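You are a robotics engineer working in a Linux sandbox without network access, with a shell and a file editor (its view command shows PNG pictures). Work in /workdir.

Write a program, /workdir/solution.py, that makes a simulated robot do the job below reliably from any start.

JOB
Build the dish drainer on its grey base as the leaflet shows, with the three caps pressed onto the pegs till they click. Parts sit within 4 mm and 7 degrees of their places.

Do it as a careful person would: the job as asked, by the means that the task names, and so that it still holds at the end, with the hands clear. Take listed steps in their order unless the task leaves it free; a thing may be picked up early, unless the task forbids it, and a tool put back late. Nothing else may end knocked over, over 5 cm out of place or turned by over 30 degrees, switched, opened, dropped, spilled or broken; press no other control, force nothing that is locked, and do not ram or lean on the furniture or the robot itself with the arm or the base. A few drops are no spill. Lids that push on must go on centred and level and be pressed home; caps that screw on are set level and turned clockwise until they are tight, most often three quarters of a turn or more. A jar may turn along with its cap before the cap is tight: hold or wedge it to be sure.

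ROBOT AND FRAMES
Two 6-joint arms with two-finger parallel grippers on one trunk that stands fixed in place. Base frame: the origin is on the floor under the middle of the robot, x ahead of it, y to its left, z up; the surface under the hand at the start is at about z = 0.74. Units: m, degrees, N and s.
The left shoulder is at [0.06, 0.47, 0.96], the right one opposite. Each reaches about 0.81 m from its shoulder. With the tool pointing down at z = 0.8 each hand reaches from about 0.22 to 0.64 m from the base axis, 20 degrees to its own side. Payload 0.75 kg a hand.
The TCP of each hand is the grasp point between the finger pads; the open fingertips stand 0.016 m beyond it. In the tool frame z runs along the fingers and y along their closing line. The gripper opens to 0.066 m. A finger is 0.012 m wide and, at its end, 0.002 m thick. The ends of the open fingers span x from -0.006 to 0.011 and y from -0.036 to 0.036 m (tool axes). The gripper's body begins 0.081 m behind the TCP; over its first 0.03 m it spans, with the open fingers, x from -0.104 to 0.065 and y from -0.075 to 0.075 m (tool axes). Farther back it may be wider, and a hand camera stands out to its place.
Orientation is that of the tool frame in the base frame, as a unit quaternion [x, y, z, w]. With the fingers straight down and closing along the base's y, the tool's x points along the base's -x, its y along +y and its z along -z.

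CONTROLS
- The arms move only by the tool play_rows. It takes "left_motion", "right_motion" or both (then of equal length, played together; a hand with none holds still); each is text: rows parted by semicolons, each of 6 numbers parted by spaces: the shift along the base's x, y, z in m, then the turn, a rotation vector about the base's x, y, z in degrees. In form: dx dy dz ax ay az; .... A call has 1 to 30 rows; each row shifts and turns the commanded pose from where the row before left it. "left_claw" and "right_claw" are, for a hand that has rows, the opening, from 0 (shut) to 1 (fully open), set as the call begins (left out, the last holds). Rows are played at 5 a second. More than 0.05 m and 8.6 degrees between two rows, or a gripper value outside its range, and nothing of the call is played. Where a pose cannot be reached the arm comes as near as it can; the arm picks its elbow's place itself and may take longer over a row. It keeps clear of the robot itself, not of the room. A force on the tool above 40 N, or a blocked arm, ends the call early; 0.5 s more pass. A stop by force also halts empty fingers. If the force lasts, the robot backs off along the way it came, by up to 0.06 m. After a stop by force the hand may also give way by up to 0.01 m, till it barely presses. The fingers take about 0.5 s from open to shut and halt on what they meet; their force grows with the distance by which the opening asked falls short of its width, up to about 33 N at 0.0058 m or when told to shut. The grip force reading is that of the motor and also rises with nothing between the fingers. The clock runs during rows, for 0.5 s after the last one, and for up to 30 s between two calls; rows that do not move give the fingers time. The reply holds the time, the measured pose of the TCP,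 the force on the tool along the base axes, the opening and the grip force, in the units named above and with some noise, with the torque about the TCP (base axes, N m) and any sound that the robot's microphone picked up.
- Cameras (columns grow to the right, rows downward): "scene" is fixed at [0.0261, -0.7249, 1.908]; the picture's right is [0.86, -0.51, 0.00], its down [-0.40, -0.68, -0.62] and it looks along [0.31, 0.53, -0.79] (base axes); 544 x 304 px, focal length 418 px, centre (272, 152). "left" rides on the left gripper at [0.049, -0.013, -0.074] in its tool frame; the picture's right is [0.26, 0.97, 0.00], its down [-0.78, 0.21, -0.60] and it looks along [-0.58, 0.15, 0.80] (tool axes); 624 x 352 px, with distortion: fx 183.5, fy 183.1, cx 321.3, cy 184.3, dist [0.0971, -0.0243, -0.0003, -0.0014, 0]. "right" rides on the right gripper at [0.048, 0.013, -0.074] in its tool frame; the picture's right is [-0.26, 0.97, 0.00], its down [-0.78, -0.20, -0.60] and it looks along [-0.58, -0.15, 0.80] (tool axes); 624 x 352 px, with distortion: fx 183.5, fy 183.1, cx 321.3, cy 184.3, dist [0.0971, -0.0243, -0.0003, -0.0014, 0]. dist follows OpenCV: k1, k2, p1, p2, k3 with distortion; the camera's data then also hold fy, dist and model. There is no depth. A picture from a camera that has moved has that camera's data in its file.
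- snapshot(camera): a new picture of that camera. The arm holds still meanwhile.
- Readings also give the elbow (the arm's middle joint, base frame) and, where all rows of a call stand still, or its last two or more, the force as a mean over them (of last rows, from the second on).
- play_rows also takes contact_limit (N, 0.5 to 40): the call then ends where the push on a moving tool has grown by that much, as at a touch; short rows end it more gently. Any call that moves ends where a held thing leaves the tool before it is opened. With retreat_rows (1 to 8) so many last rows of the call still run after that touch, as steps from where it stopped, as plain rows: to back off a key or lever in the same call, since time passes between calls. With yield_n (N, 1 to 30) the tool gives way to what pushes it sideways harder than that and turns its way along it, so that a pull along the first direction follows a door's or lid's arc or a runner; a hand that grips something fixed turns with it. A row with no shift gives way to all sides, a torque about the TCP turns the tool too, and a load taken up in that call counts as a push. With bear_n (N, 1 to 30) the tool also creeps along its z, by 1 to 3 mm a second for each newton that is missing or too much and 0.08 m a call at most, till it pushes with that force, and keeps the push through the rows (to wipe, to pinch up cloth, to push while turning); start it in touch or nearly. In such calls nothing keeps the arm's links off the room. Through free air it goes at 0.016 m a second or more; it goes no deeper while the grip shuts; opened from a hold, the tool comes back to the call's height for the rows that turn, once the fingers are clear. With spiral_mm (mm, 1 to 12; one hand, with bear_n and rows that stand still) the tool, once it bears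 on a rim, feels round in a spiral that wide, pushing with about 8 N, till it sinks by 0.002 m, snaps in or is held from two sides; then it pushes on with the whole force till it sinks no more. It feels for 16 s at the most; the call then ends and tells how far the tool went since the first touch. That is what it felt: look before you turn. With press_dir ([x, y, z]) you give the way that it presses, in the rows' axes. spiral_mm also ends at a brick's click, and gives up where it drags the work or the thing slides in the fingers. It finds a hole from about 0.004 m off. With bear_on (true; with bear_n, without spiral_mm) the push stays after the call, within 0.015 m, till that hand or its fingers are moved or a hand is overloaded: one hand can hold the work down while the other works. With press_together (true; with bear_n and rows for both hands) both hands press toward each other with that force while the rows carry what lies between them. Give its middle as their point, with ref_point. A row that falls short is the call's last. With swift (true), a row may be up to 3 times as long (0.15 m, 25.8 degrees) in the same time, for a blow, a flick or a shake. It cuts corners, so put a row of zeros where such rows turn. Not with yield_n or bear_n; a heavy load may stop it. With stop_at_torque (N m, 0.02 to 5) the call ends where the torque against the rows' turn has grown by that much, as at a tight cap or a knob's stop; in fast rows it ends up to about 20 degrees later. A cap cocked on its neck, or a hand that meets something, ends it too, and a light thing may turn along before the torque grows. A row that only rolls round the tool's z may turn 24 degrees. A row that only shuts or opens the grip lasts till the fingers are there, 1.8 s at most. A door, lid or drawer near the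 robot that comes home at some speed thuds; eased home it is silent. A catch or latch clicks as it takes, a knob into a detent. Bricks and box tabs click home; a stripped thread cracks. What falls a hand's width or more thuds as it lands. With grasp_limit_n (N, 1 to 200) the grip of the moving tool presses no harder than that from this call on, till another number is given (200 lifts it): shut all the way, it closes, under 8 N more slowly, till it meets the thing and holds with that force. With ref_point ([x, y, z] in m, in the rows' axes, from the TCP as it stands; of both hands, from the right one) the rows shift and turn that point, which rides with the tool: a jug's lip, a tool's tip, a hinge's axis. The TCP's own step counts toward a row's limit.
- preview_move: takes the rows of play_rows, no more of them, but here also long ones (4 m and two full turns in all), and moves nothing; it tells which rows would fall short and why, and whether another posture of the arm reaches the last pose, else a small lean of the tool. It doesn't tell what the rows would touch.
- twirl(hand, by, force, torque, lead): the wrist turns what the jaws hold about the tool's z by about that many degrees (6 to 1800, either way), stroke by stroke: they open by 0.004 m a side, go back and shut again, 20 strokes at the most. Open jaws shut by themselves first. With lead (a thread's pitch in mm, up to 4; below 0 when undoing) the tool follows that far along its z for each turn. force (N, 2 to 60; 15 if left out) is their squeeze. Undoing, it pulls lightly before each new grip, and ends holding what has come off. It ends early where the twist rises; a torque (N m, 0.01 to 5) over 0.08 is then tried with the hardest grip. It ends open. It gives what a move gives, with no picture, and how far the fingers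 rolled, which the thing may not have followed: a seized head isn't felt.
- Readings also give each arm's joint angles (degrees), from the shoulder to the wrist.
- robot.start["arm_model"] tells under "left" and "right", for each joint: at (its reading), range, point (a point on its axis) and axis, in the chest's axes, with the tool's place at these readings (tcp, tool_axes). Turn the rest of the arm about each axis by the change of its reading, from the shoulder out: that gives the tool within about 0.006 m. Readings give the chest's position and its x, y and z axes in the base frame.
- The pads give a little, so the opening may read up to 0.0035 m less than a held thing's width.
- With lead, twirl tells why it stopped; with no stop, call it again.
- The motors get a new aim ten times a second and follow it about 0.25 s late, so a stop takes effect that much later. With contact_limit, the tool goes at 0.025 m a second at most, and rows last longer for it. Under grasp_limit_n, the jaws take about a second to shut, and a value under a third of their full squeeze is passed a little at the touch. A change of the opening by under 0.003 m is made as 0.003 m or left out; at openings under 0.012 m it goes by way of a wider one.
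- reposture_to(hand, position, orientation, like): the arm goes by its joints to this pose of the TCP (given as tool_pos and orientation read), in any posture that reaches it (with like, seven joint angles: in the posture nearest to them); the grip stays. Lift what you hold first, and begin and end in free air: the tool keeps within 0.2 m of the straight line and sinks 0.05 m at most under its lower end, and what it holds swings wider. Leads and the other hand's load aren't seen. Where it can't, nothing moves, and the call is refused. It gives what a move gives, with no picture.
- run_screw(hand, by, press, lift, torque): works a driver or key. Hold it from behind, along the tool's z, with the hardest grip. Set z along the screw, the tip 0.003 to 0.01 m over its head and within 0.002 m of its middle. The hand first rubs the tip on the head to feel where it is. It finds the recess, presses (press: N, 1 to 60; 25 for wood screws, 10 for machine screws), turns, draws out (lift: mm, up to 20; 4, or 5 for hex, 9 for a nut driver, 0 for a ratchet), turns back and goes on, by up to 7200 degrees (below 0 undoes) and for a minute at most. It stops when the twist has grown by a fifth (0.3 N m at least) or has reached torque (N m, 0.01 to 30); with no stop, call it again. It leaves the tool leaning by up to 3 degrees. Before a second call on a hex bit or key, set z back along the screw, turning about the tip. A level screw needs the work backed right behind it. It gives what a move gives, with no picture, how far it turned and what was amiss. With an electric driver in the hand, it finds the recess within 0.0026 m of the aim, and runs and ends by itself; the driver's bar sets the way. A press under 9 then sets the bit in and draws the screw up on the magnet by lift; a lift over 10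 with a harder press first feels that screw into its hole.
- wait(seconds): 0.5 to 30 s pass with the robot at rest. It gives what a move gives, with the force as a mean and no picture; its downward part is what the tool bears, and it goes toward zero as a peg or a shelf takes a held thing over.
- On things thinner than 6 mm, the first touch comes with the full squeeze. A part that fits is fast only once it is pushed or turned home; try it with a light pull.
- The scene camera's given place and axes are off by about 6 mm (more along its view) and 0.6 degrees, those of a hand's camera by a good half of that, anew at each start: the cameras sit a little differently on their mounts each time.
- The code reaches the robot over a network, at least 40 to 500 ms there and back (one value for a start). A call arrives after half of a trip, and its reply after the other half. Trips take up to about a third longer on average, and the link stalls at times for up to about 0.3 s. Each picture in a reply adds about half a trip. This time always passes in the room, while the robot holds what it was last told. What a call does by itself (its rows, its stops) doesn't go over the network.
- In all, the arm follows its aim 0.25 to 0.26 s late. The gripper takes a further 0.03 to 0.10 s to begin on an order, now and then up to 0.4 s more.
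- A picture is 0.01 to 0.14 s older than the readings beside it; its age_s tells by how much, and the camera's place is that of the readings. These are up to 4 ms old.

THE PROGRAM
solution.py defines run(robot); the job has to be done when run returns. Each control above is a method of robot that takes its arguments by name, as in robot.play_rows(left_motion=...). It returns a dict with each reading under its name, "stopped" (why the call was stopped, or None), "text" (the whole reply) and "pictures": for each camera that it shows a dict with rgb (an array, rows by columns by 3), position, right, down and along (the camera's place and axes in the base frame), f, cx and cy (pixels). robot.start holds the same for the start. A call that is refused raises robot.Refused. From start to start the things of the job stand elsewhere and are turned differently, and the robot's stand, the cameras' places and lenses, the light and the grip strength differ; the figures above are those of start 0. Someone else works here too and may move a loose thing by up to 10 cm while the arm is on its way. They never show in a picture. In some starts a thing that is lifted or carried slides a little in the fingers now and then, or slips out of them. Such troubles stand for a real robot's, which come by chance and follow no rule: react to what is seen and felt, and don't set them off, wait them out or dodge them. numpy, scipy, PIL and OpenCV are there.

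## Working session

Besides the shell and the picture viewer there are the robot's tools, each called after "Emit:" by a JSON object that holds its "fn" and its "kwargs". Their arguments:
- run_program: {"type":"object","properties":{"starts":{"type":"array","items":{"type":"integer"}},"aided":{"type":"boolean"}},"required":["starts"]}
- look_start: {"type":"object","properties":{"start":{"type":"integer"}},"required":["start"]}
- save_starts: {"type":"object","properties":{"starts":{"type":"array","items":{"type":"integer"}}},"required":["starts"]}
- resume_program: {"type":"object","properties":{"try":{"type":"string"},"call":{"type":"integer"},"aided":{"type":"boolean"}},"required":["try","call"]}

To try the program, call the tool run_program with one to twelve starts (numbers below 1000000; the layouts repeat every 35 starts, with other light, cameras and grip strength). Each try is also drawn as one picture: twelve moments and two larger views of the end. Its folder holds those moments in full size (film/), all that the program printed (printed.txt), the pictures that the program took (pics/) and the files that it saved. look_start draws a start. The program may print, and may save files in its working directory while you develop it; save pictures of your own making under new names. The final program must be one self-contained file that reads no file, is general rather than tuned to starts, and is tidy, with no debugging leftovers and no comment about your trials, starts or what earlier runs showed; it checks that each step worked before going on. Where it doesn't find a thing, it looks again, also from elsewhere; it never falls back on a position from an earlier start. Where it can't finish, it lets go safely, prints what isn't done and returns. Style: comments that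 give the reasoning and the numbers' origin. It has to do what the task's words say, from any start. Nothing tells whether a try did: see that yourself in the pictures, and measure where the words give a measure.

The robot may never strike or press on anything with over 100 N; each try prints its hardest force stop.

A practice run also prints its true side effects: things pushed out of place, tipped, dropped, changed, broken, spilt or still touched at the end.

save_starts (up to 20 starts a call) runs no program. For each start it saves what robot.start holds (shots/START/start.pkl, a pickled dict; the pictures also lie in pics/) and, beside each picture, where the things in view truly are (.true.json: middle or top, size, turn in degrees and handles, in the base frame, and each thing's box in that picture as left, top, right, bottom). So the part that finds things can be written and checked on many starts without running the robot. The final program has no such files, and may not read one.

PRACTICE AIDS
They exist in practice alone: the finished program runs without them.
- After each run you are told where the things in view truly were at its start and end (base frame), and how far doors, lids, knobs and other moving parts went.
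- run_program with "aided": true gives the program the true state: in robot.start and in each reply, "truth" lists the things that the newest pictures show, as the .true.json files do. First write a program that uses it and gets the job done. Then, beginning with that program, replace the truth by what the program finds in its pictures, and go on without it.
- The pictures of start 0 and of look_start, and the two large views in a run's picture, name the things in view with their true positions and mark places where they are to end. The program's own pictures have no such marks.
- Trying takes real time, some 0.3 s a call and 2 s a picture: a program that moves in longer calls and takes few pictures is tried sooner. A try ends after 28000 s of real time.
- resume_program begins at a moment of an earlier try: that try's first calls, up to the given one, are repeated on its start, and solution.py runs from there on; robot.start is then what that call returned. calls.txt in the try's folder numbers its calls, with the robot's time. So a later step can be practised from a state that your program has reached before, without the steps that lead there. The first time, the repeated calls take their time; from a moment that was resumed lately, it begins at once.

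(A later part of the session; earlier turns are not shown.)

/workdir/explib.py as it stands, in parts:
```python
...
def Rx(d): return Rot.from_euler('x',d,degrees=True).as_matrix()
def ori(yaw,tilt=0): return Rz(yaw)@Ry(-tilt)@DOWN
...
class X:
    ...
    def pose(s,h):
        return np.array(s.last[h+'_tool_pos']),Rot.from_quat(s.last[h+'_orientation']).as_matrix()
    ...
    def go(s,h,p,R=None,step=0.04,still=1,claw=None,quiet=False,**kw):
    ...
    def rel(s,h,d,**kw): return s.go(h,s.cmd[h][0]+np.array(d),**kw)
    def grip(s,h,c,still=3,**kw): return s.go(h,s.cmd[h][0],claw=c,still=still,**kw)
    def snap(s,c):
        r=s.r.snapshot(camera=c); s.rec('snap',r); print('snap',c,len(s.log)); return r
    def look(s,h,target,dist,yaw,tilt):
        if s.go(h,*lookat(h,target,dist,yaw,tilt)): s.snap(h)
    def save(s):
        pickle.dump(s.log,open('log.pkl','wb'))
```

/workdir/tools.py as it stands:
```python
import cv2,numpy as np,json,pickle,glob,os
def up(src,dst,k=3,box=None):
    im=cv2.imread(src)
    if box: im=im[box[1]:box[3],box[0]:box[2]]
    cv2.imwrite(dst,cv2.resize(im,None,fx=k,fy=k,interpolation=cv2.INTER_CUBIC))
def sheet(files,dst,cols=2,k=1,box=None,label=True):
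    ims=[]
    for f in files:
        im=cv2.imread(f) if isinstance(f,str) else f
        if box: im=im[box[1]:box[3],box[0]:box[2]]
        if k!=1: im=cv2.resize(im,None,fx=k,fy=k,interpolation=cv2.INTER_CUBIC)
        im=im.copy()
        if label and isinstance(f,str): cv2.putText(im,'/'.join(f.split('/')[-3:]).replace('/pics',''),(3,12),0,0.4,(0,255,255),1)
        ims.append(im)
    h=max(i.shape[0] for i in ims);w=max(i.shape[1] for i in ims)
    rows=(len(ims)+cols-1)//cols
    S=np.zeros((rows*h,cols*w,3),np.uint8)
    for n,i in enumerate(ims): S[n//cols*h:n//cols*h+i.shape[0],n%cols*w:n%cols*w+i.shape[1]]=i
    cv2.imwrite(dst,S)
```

View /workdir/tmp/a.png

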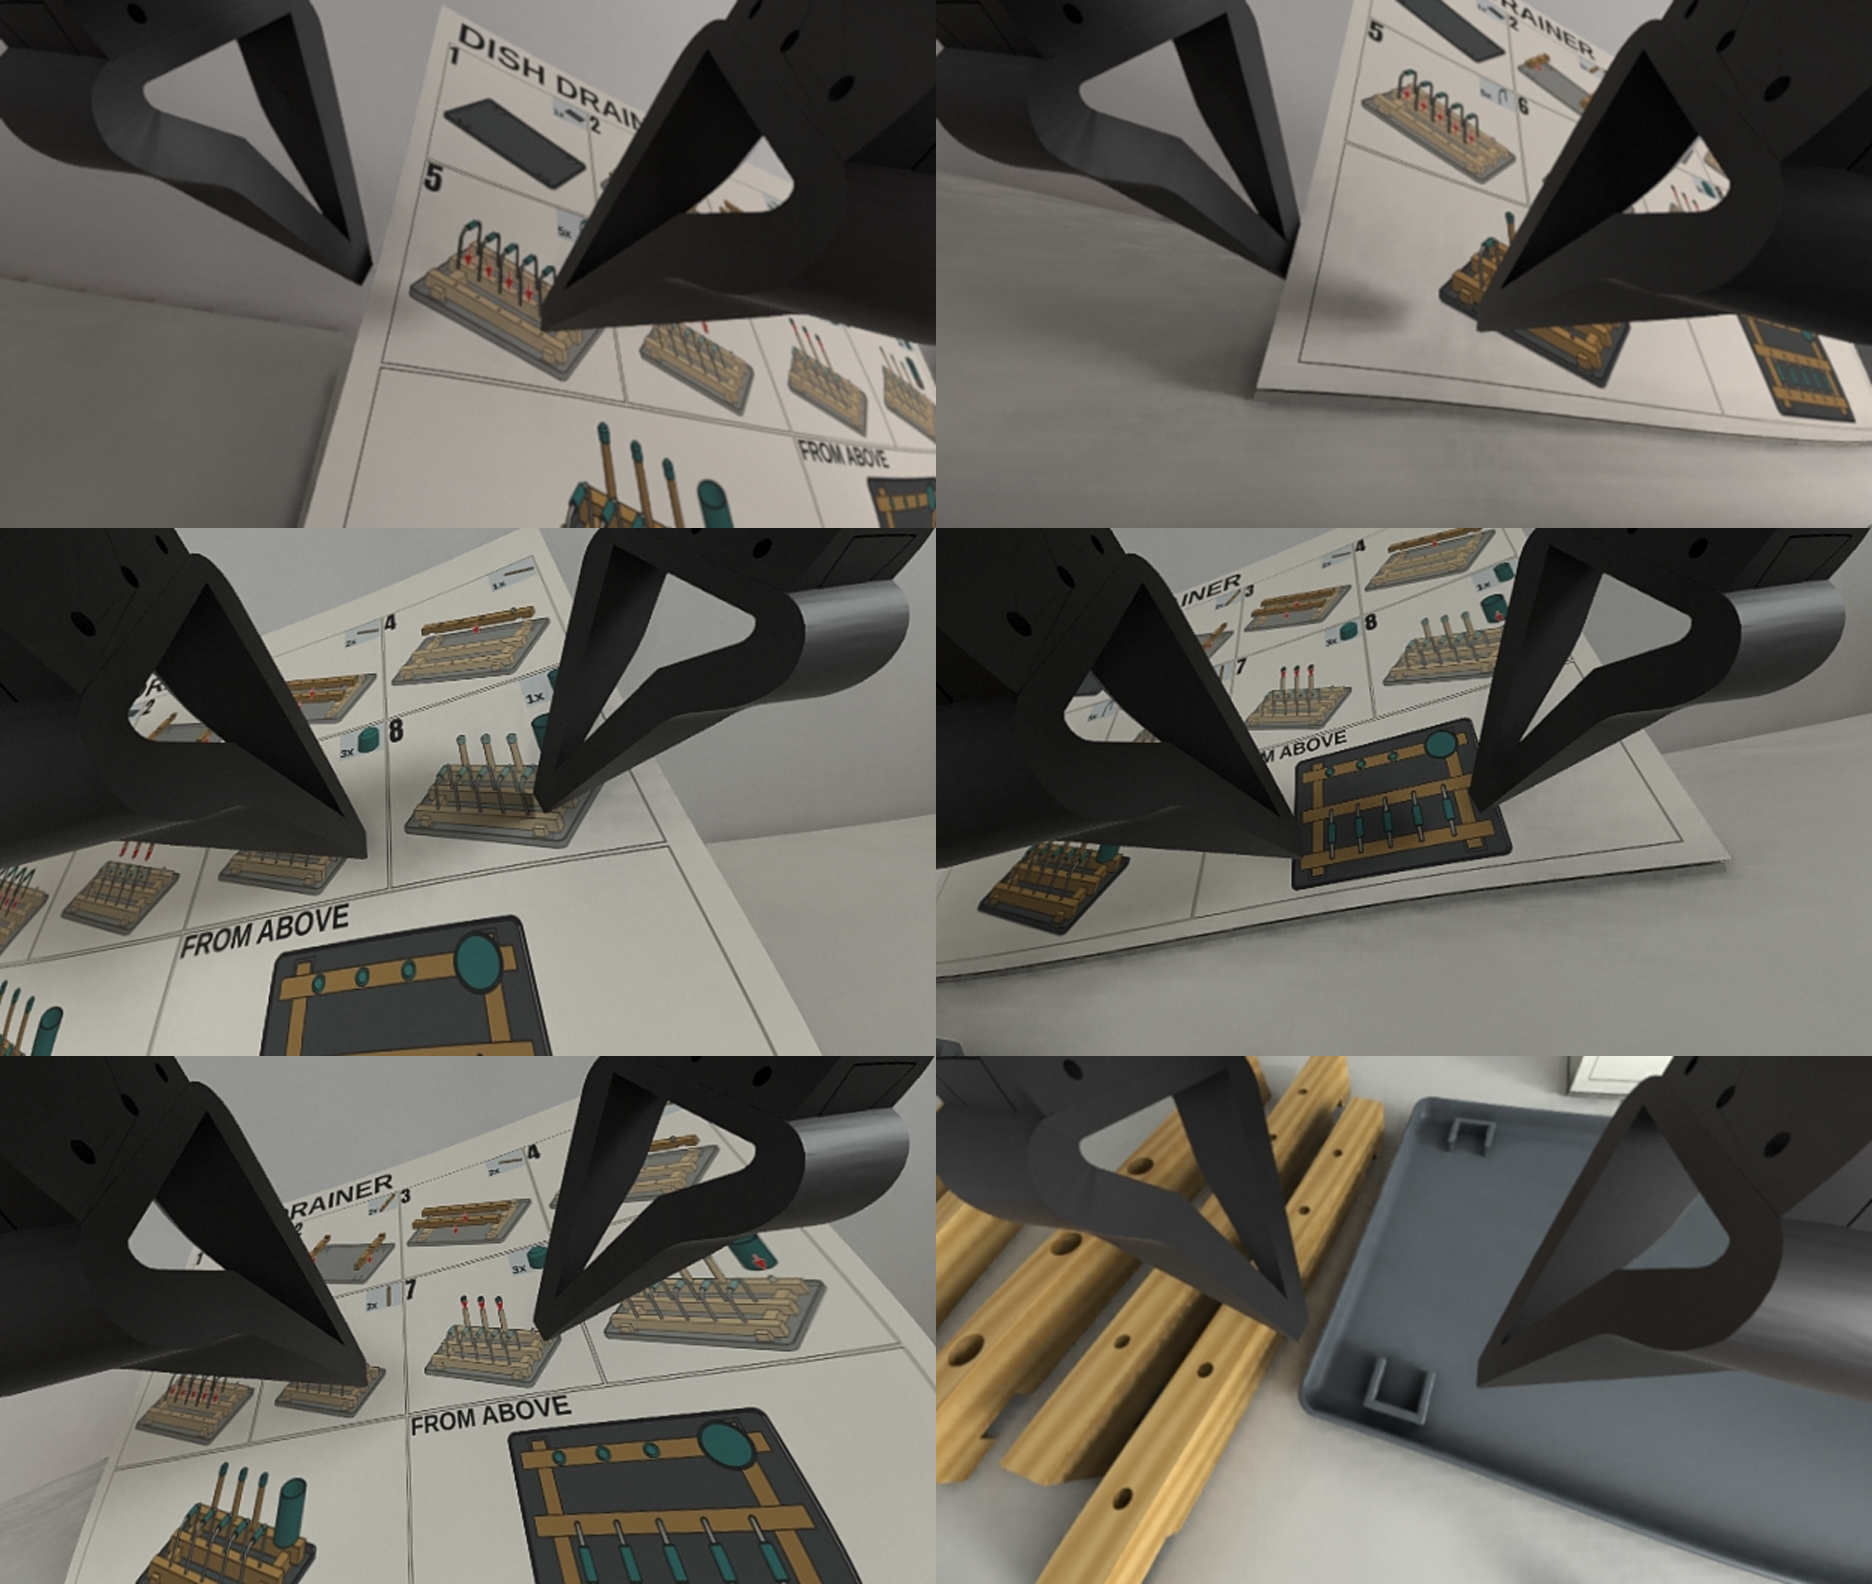

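View /workdir/tmp/b.png

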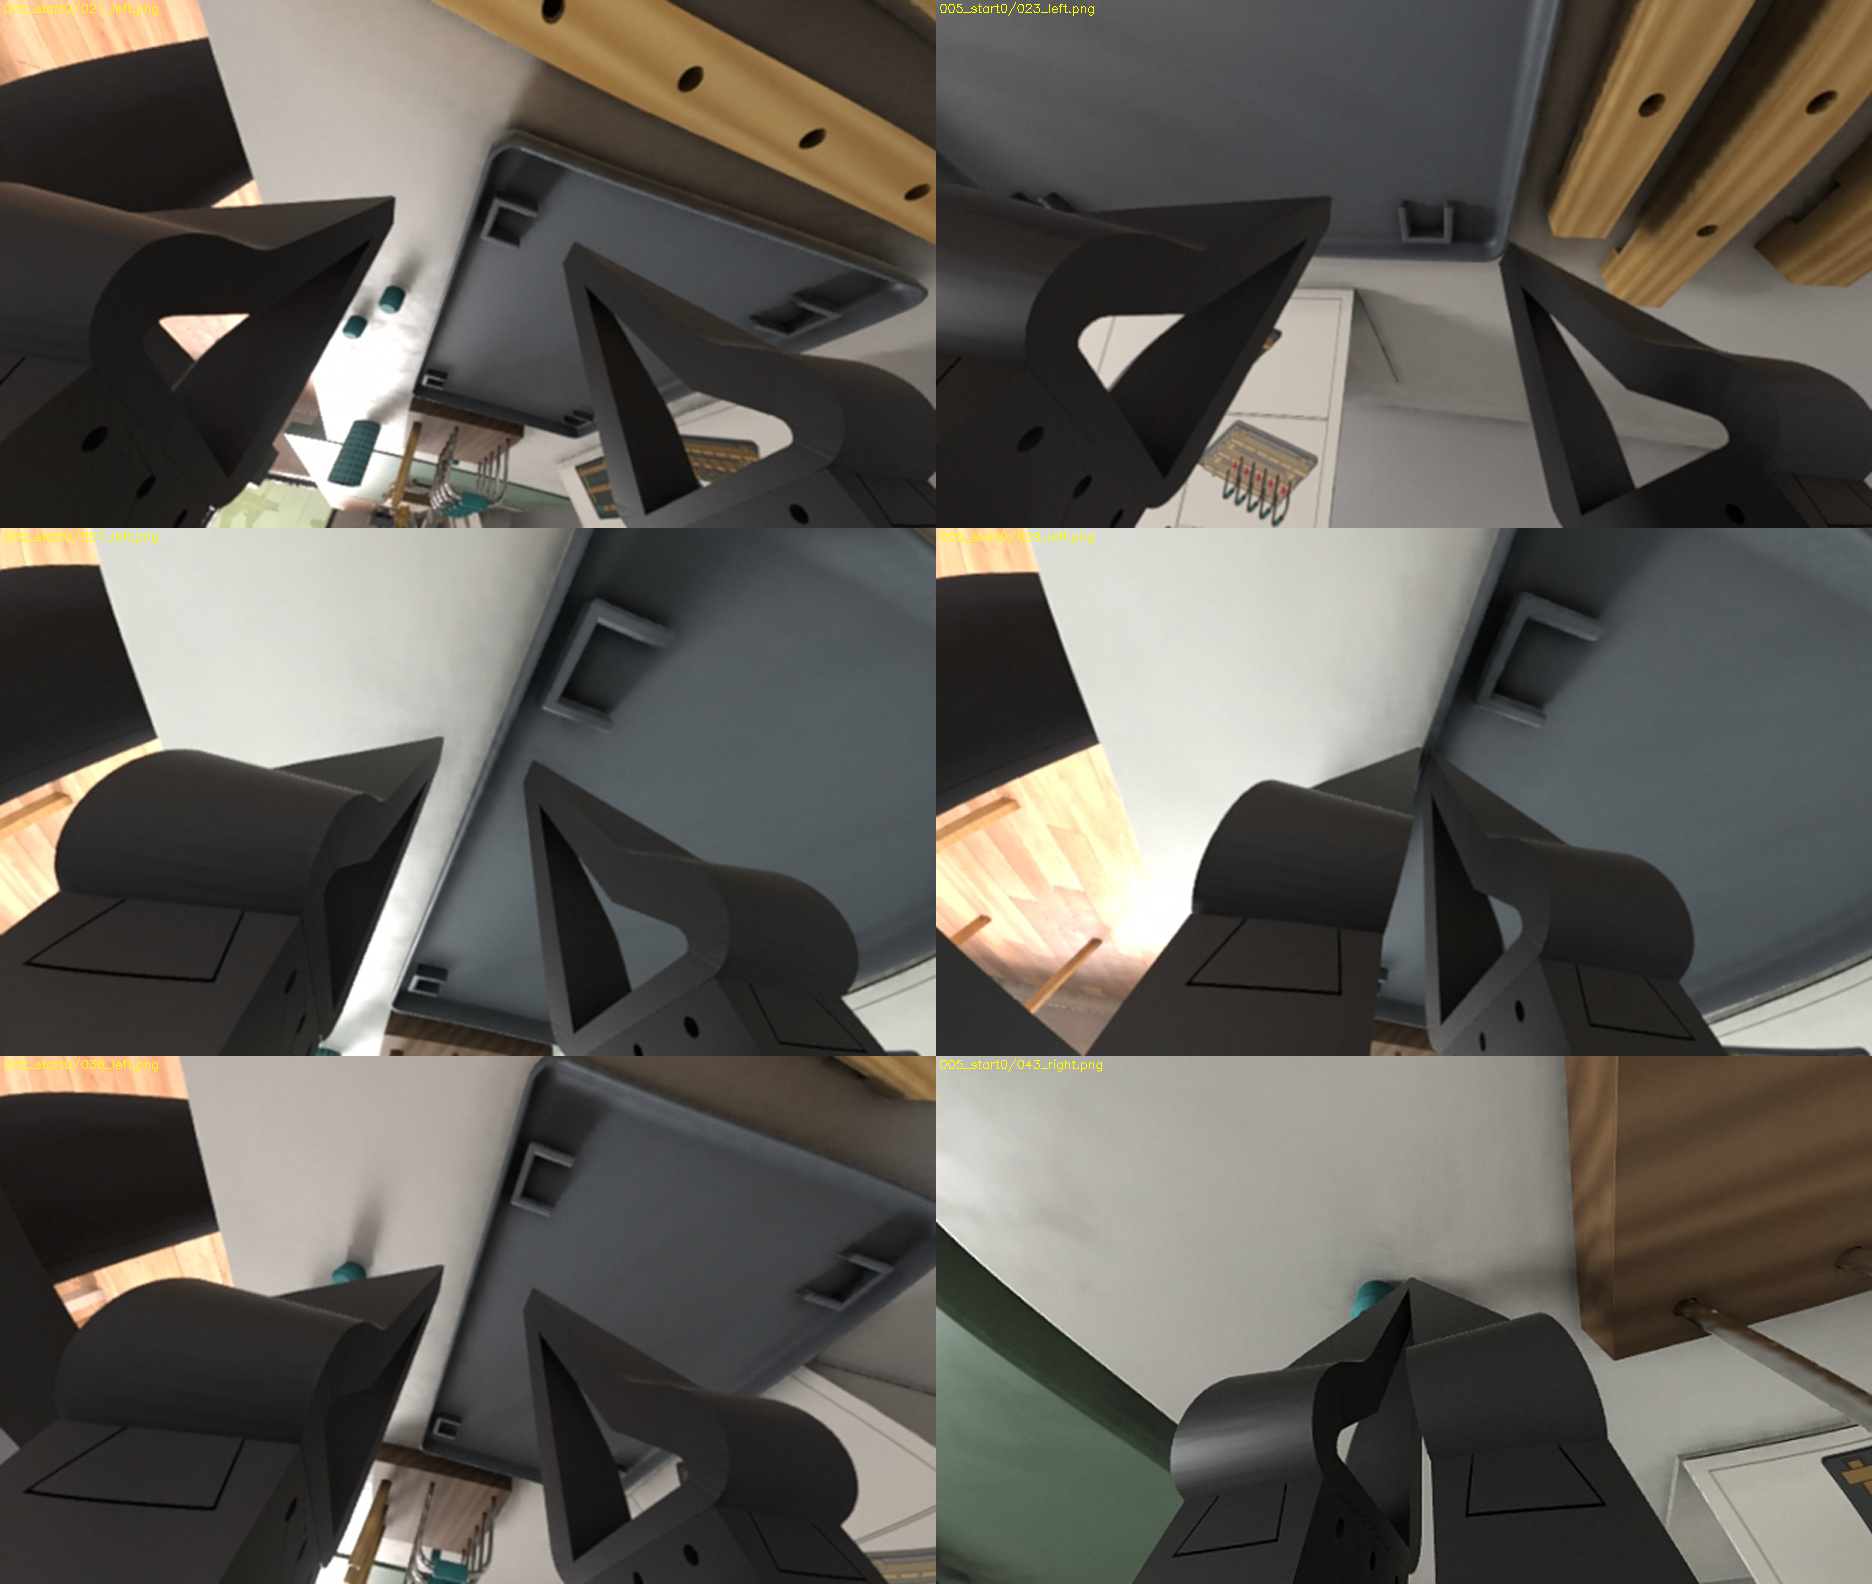

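```bash
cd /workdir; cat explib.py > solution.py; cat >> solution.py <<'E'
def run(robot):
    x=X(robot)
    x.go('left',[0.33,0.3,1.0],ori(-60,40))
    def pick(h,p,R,op,z=.06):
        p=np.array(p)
        x.go(h,[p[0],p[1],.93],R,claw=op); x.go(h,p+[0,0,z],R); x.snap(h); x.go(h,p,step=.015)
        x.go(h,x.cmd[h][0]+.8*(p-x.pose(h)[0])); x.snap(h); x.grip(h,0); x.snap(h); x.rel(h,[0,0,.05],step=.01); x.snap(h)
        x.go(h,[p[0],p[1],.97])
        return p,R
    def back(h,p,R,op):
        x.go(h,[p[0],p[1],.97],R); x.go(h,p+[0,0,.035]); x.go(h,x.cmd[h][0]+.8*(p+[0,0,.035]-x.pose(h)[0]));x.snap(h); x.go(h,p,step=.005,contact_limit=6); x.snap(h); x.grip(h,op); x.go(h,[p[0],p[1],.93]); x.snap(h)
    def show(h,o,dz,dists=(.11,)):
        s=1 if h=='right' else -1
        x.go(h,[.33,-.04*s,1.02],ori(0,0)); x.snap(h)
        c=np.array([.33,-.04*s,1.02+dz])
        for d in dists: x.look(o,c,d,-90*s,80)
        x.go(o,[0.33,0.15*s,.95],ori(-90*s,80))
        x.go(h,[.33,-.04*s,1.0],Rx(40*s)@ori(0,0)); 
        c=np.array([.33,-.04*s,1.0])+Rx(40*s)@[0,0,dz]
        x.look(o,c,dists[-1],-90*s,85)
        x.go(o,[0.33,0.3*s,1.0],ori(-60*s,40))
    p,R=pick('right',[.54,-.306,.838],ori(5,15),.5); show('right','left',-.045,(.14,.11)); back('right',p,R,.5)
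    p,R=pick('right',[.445,-.293,.835],ori(20,15),.5); show('right','left',-.06); back('right',p,R,.5)
    p,R=pick('right',[.333,.034,.761],ori(60,10),.6); show('right','left',-.016,(.10,)); back('right',p,R,.6)
    p,R=pick('right',[.356,-.331,.82],ori(20,10),1); show('right','left',-.05,(.13,)); back('right',p,R,1)
    x.go('right',[0.33,-0.3,1.0],ori(60,40))
    p,R=pick('left',[.39,.482,.766],ori(8,10),.7); show('left','right',-.012,(.16,.12)); back('left',p,R,.7)
    p,R=pick('left',[.475,.40,.766],ori(0,10),.6); show('left','right',-.012,(.2,.13)); back('left',p,R,.6)
    x.save()
E
```

```text
(no output)
```

Emit:
{"fn": "run_program", "kwargs": {"starts": [0], "aided": true}}

```text
start 0: the program ran to its end; ended at 222 s after 182 calls; force stops 0; side effects: none; picture: runs/006_start0/film.png
truly, at the start (base frame, m): drainer base middle [0.516, 0.093, 0.75], turned -89.0 degrees; notched bearer middle [0.489, 0.57, 0.753], turned -70.0 degrees; notched bearer middle [0.39, 0.482, 0.753], turned -82.0 degrees; hoop rail middle [0.45, 0.293, 0.754], turned -1.0 degrees; hoop rail middle [0.498, 0.336, 0.754], turned 0.0 degrees; peg rail middle [0.475, 0.4, 0.761], turned 0.0 degrees; plate hoop middle [0.523, -0.131, 0.794], turned -85.0 degrees; plate hoop middle [0.527, -0.175, 0.794], turned -85.0 degrees; plate hoop middle [0.532, -0.219, 0.794], turned -85.0 degrees; plate hoop middle [0.536, -0.262, 0.794], turned -85.0 degrees; plate hoop middle [0.54, -0.306, 0.794], turned -85.0 degrees; glass peg middle [0.433, -0.161, 0.8], turned -85.0 degrees; glass peg middle [0.439, -0.227, 0.8], turned -85.0 degrees; glass peg middle [0.445, -0.293, 0.8], turned -85.0 degrees; cutlery cup middle [0.356, -0.331, 0.785], turned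 -171.0 degrees; peg cap middle [0.333, 0.034, 0.749], turned -47.0 degrees
truly, at the end (base frame, m): drainer base middle [0.516, 0.093, 0.75], turned -89.0 degrees; notched bearer middle [0.489, 0.57, 0.753], turned -70.0 degrees; notched bearer middle [0.392, 0.482, 0.753], turned -77.0 degrees; hoop rail middle [0.45, 0.293, 0.754], turned -1.0 degrees; hoop rail middle [0.498, 0.336, 0.754], turned 0.0 degrees; peg rail middle [0.476, 0.406, 0.761], turned 4.0 degrees; plate hoop middle [0.521, -0.134, 0.794], turned -86.0 degrees; plate hoop middle [0.524, -0.178, 0.794], turned -86.0 degrees; plate hoop middle [0.527, -0.222, 0.794], turned -86.0 degrees; plate hoop middle [0.53, -0.266, 0.794], turned -86.0 degrees; plate hoop middle [0.544, -0.361, 0.766], turned 94.0 degrees; glass peg middle [0.43, -0.163, 0.8], turned -86.0 degrees; glass peg middle [0.434, -0.229, 0.8], turned -86.0 degrees; cutlery cup middle [0.356, -0.333, 0.785], turned -171.0 degrees; peg cap middle [0.377, 0.035, 0.749], turned 82.0 degrees; peg cap middle [0.363, 0.097, 0.749], turned 37.0 degrees
snap left 151
go left [0.475 0.4   0.93 ] err mm [-0.5  3.4 -3.1] deg [0.1 0.5 0.1] F [-8.1, 1.5, -1.3] gap 0.0399 0.0 t 186.7 
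go left [0.475 0.4   0.826] err mm [3.  3.7 2.1] deg [ 0.1 -0.4  0.1] F [1.1, 0.0, 3.4] gap 0.0399 0.1 t 188.1 
snap left 154
go left [0.475 0.4   0.766] err mm [0.8 2.4 1.8] deg [ 0.1 -0.2  0.2] F [-0.3, 0.8, 3.0] gap 0.0399 0.0 t 190.0 
go left [0.4744 0.3981 0.7646] err mm [1.6 2.9 2. ] deg [ 0.1 -0.3  0.2] F [1.1, 1.2, 2.6] gap 0.0399 0.0 t 191.0 
snap left 157
go left [0.4744 0.3981 0.7646] err mm [1.3 2.1 1.7] deg [-0.  -0.3  0.2] F [-2.0, 0.3, 5.3] gap 0.0216 33.3 t 192.7 
snap left 159
go left [0.4744 0.3981 0.8146] err mm [ -5.3   3.6 -13. ] deg [0.3 1.5 0.3] F [0.1, 1.0, -6.8] gap 0.0216 33.0 t 194.8 
snap left 161
go left [0.475 0.4   0.97 ] err mm [ -0.9   0.  -14.4] deg [ 0.4  1.6 -0.1] F [0.7, -1.3, -5.5] gap 0.0216 33.6 t 196.5 
go left [0.33 0.04 1.02] err mm [ 5.   2.6 -6.1] deg [ 1.3 -0.3 -0.2] F [-6.9, 11.7, -5.9] gap 0.0216 33.4 t 199.3 
snap left 164
go right [ 0.3127 -0.0747  1.0159] err mm [ 0.7 -2.3 -0.6] deg [-0.6  0.7 -0.1] F [-4.3, -4.8, 2.4] gap 0.0654 0.1 t 201.7 
snap right 166
go right [ 0.3233 -0.0062  1.0252] err mm [ 0.4 -2.2 -2.8] deg [-0.6  0.3  0.5] F [-4.6, -6.2, 0.4] gap 0.0654 0.0 t 203.0 
snap right 168
go right [ 0.33 -0.15  0.95] err mm [1.1 2.  6.7] deg [0.2 0.4 0.4] F [1.4, 2.1, 2.9] gap 0.0654 0.1 t 204.9 
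go left [0.33 0.04 1.  ] err mm [  4.    1.2 -15. ] deg [1.9 0.9 0.5] F [6.9, -7.8, -0.9] gap 0.0216 32.7 t 206.7 
go right [ 0.3233 -0.0152  1.0039] err mm [-2.7  0.1 -3.4] deg [-0.5  0.1  0.2] F [-4.8, -5.1, 1.5] gap 0.0654 0.1 t 208.3 
snap right 172
go right [ 0.33 -0.3   1.  ] err mm [-0.3  2.9  1.3] deg [-0.2  0.6  0.8] F [2.7, 1.3, -1.8] gap 0.0654 0.1 t 210.8 
go left [0.475 0.4   0.97 ] err mm [-2.1  1.8 -2.3] deg [-0.   0.7  0.2] F [-7.9, 1.0, -3.1] gap 0.0216 33.3 t 213.6 
go left [0.475 0.4   0.801] err mm [2.7 1.6 0.9] deg [ 0.  -0.3 -0.2] F [2.1, 0.3, 3.1] gap 0.0216 33.2 t 215.4 
go left [0.4728 0.3987 0.8003] err mm [ 1.9  3.7 -1.5] deg [0. 0. 0.] F [4.2, -0.1, 1.0] gap 0.0216 33.1 t 216.3 
snap left 177
go left [0.475 0.4   0.766] err mm [1.3 1.8 1.4] deg [ 0.  -0.3 -0.1] F [0.9, 0.2, 2.7] gap 0.0216 33.1 t 218.7 
snap left 179
go left [0.475 0.4   0.766] err mm [0.9 2.4 0.8] deg [ 0.2 -0.3 -0.1] F [0.8, 0.5, 3.2] gap 0.0396 0.3 t 220.4 
go left [0.475 0.4   0.93 ] err mm [ -2.2   1.9 -13. ] deg [0.7 1.4 0.2] F [0.1, -0.4, -4.1] gap 0.0396 0.1 t 222.2 
snap left 182
```

```bash
cd /workdir; ls runs/006_start0/pics | grep png | tr '\n' ' '; python3 -c "
from tools import *
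F=[f for f in sorted(glob.glob('runs/006_start0/pics/*.png')) if '000_' not in f and 'scene' not in f]
sheet(F[:12],'tmp/a.png',3)
sheet(F[12:24],'tmp/b.png',3)
sheet(F[24:39],'tmp/c.png',3)
sheet(F[39:54],'tmp/d.png',3)
sheet(F[54:],'tmp/e.png',3)
"
```

```text
000_left.png 000_right.png 000_scene.png 005_right.png 008_right.png 011_right.png 013_right.png 017_right.png 019_left.png 021_left.png 026_left.png 032_right.png 035_right.png 038_right.png 042_right.png 045_right.png 048_right.png 050_right.png 054_right.png 056_left.png 061_left.png 067_right.png 069_right.png 073_right.png 077_right.png 080_right.png 082_right.png 085_right.png 088_right.png 091_left.png 096_left.png 102_right.png 104_right.png 108_right.png 112_right.png 115_right.png 117_right.png 120_right.png 123_right.png 126_left.png 130_left.png 136_right.png 139_right.png 142_right.png 147_left.png 150_left.png 152_left.png 155_left.png 158_left.png 160_right.png 163_right.png 167_right.png 173_left.png 175_left.png 178_left.png 182_left.png 185_left.png 187_left.png 189_left.png 193_left.png 195_right.png 197_right.png 202_right.png 207_left.png 209_left.png 213_left.png 
```

View /workdir/tmp/a.png

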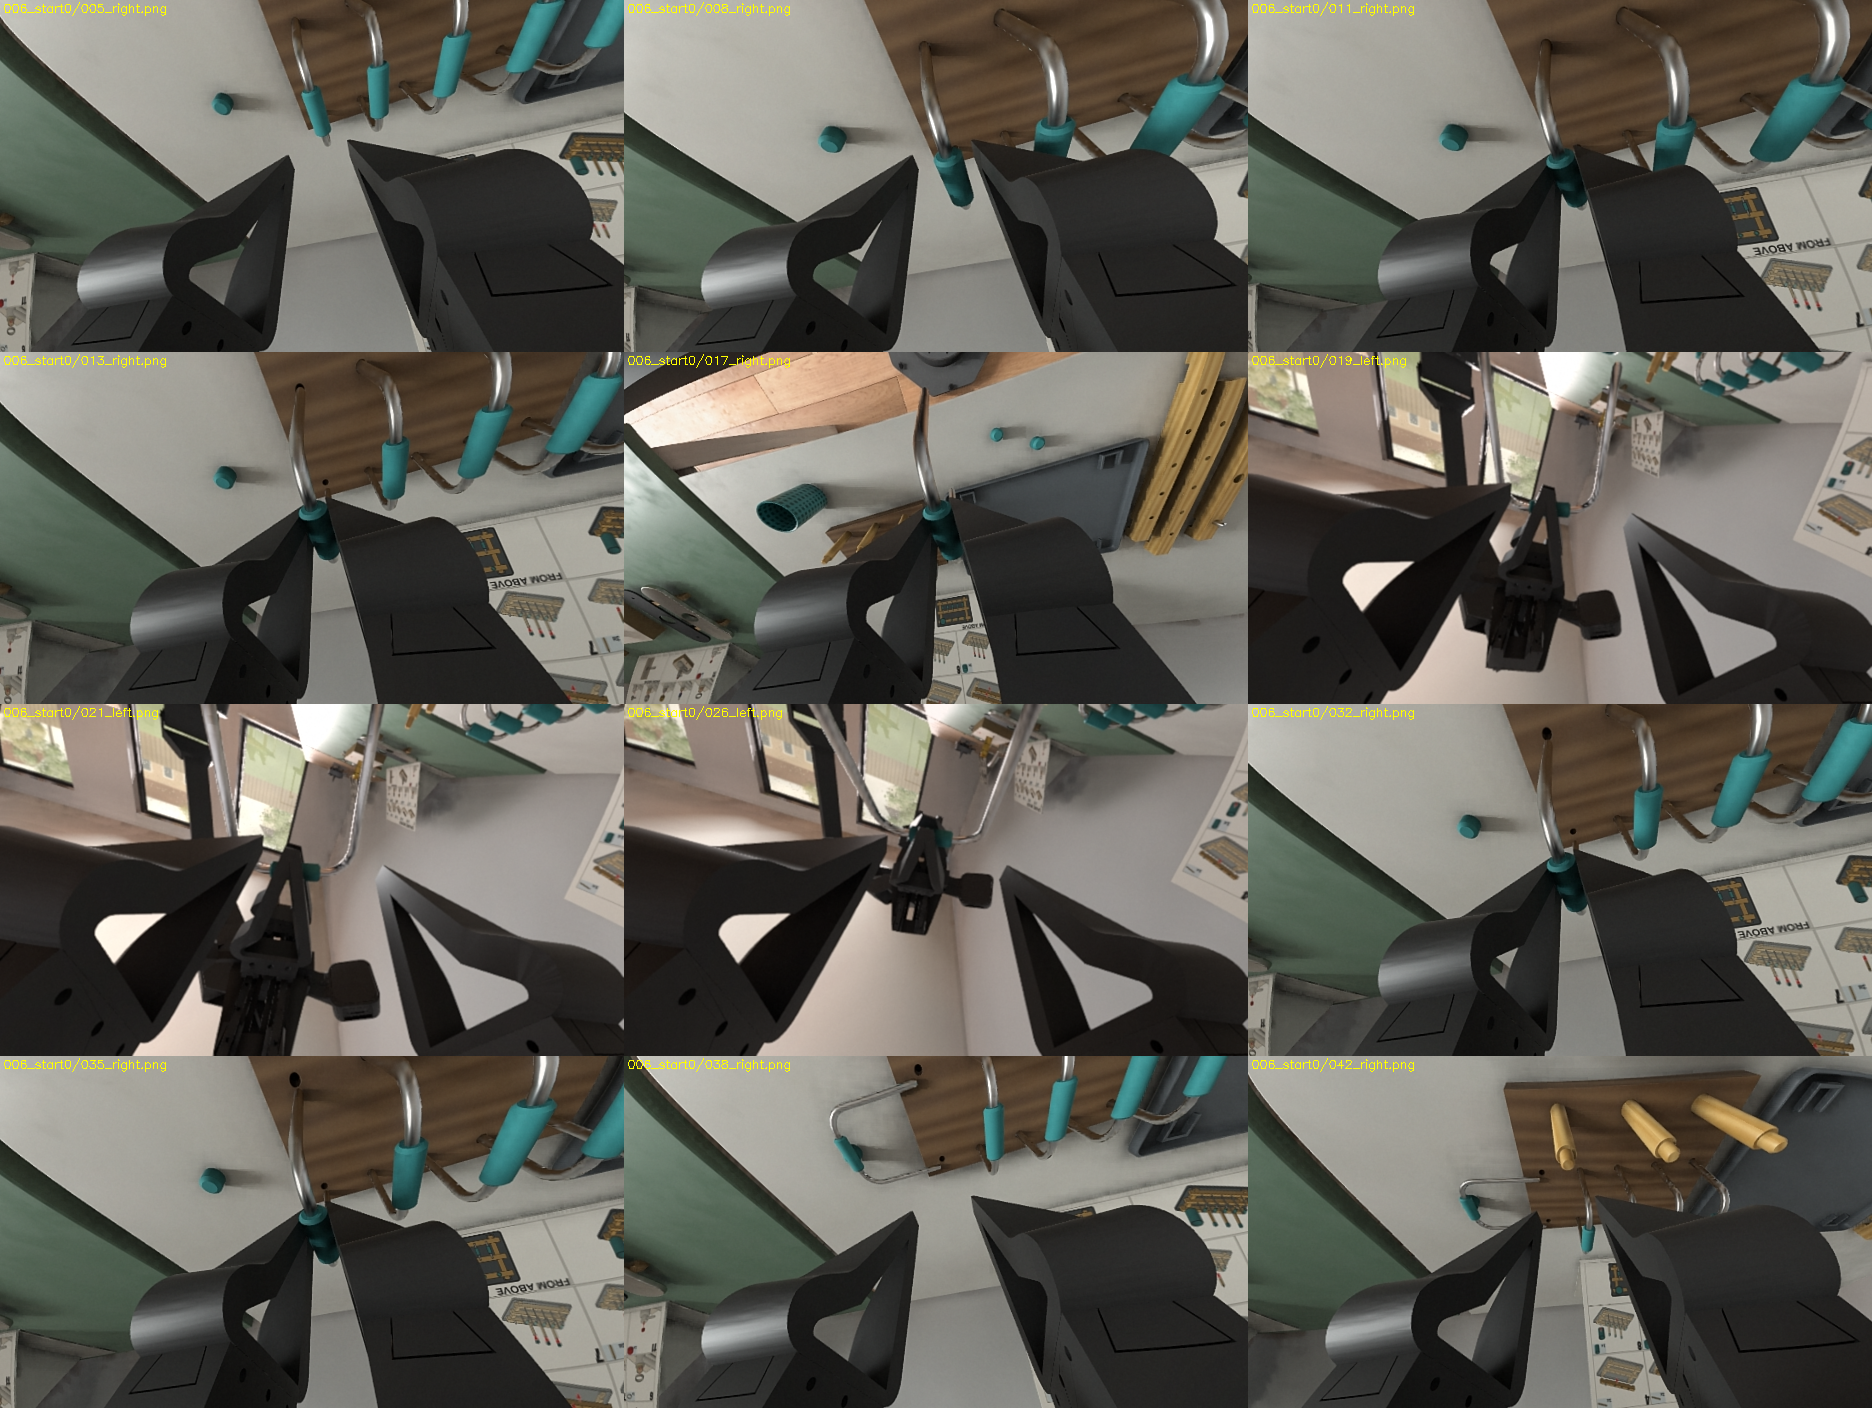

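```bash
cd /workdir; python3 -c "
from tools import *
P='runs/006_start0/pics/'
sheet([P+n+'.png' for n in '050_right 056_left 061_left 082_right 091_left 096_left 117_right 126_left 130_left'.split()],'tmp/a.png',3,2,box=(170,0,480,230))
sheet([P+n+'.png' for n in '152_left 160_right 163_right 167_right 187_left 195_right 197_right 202_right'.split()],'tmp/b.png',2,1.5,box=(0,0,624,260))
"
```

```text
(no output)
```

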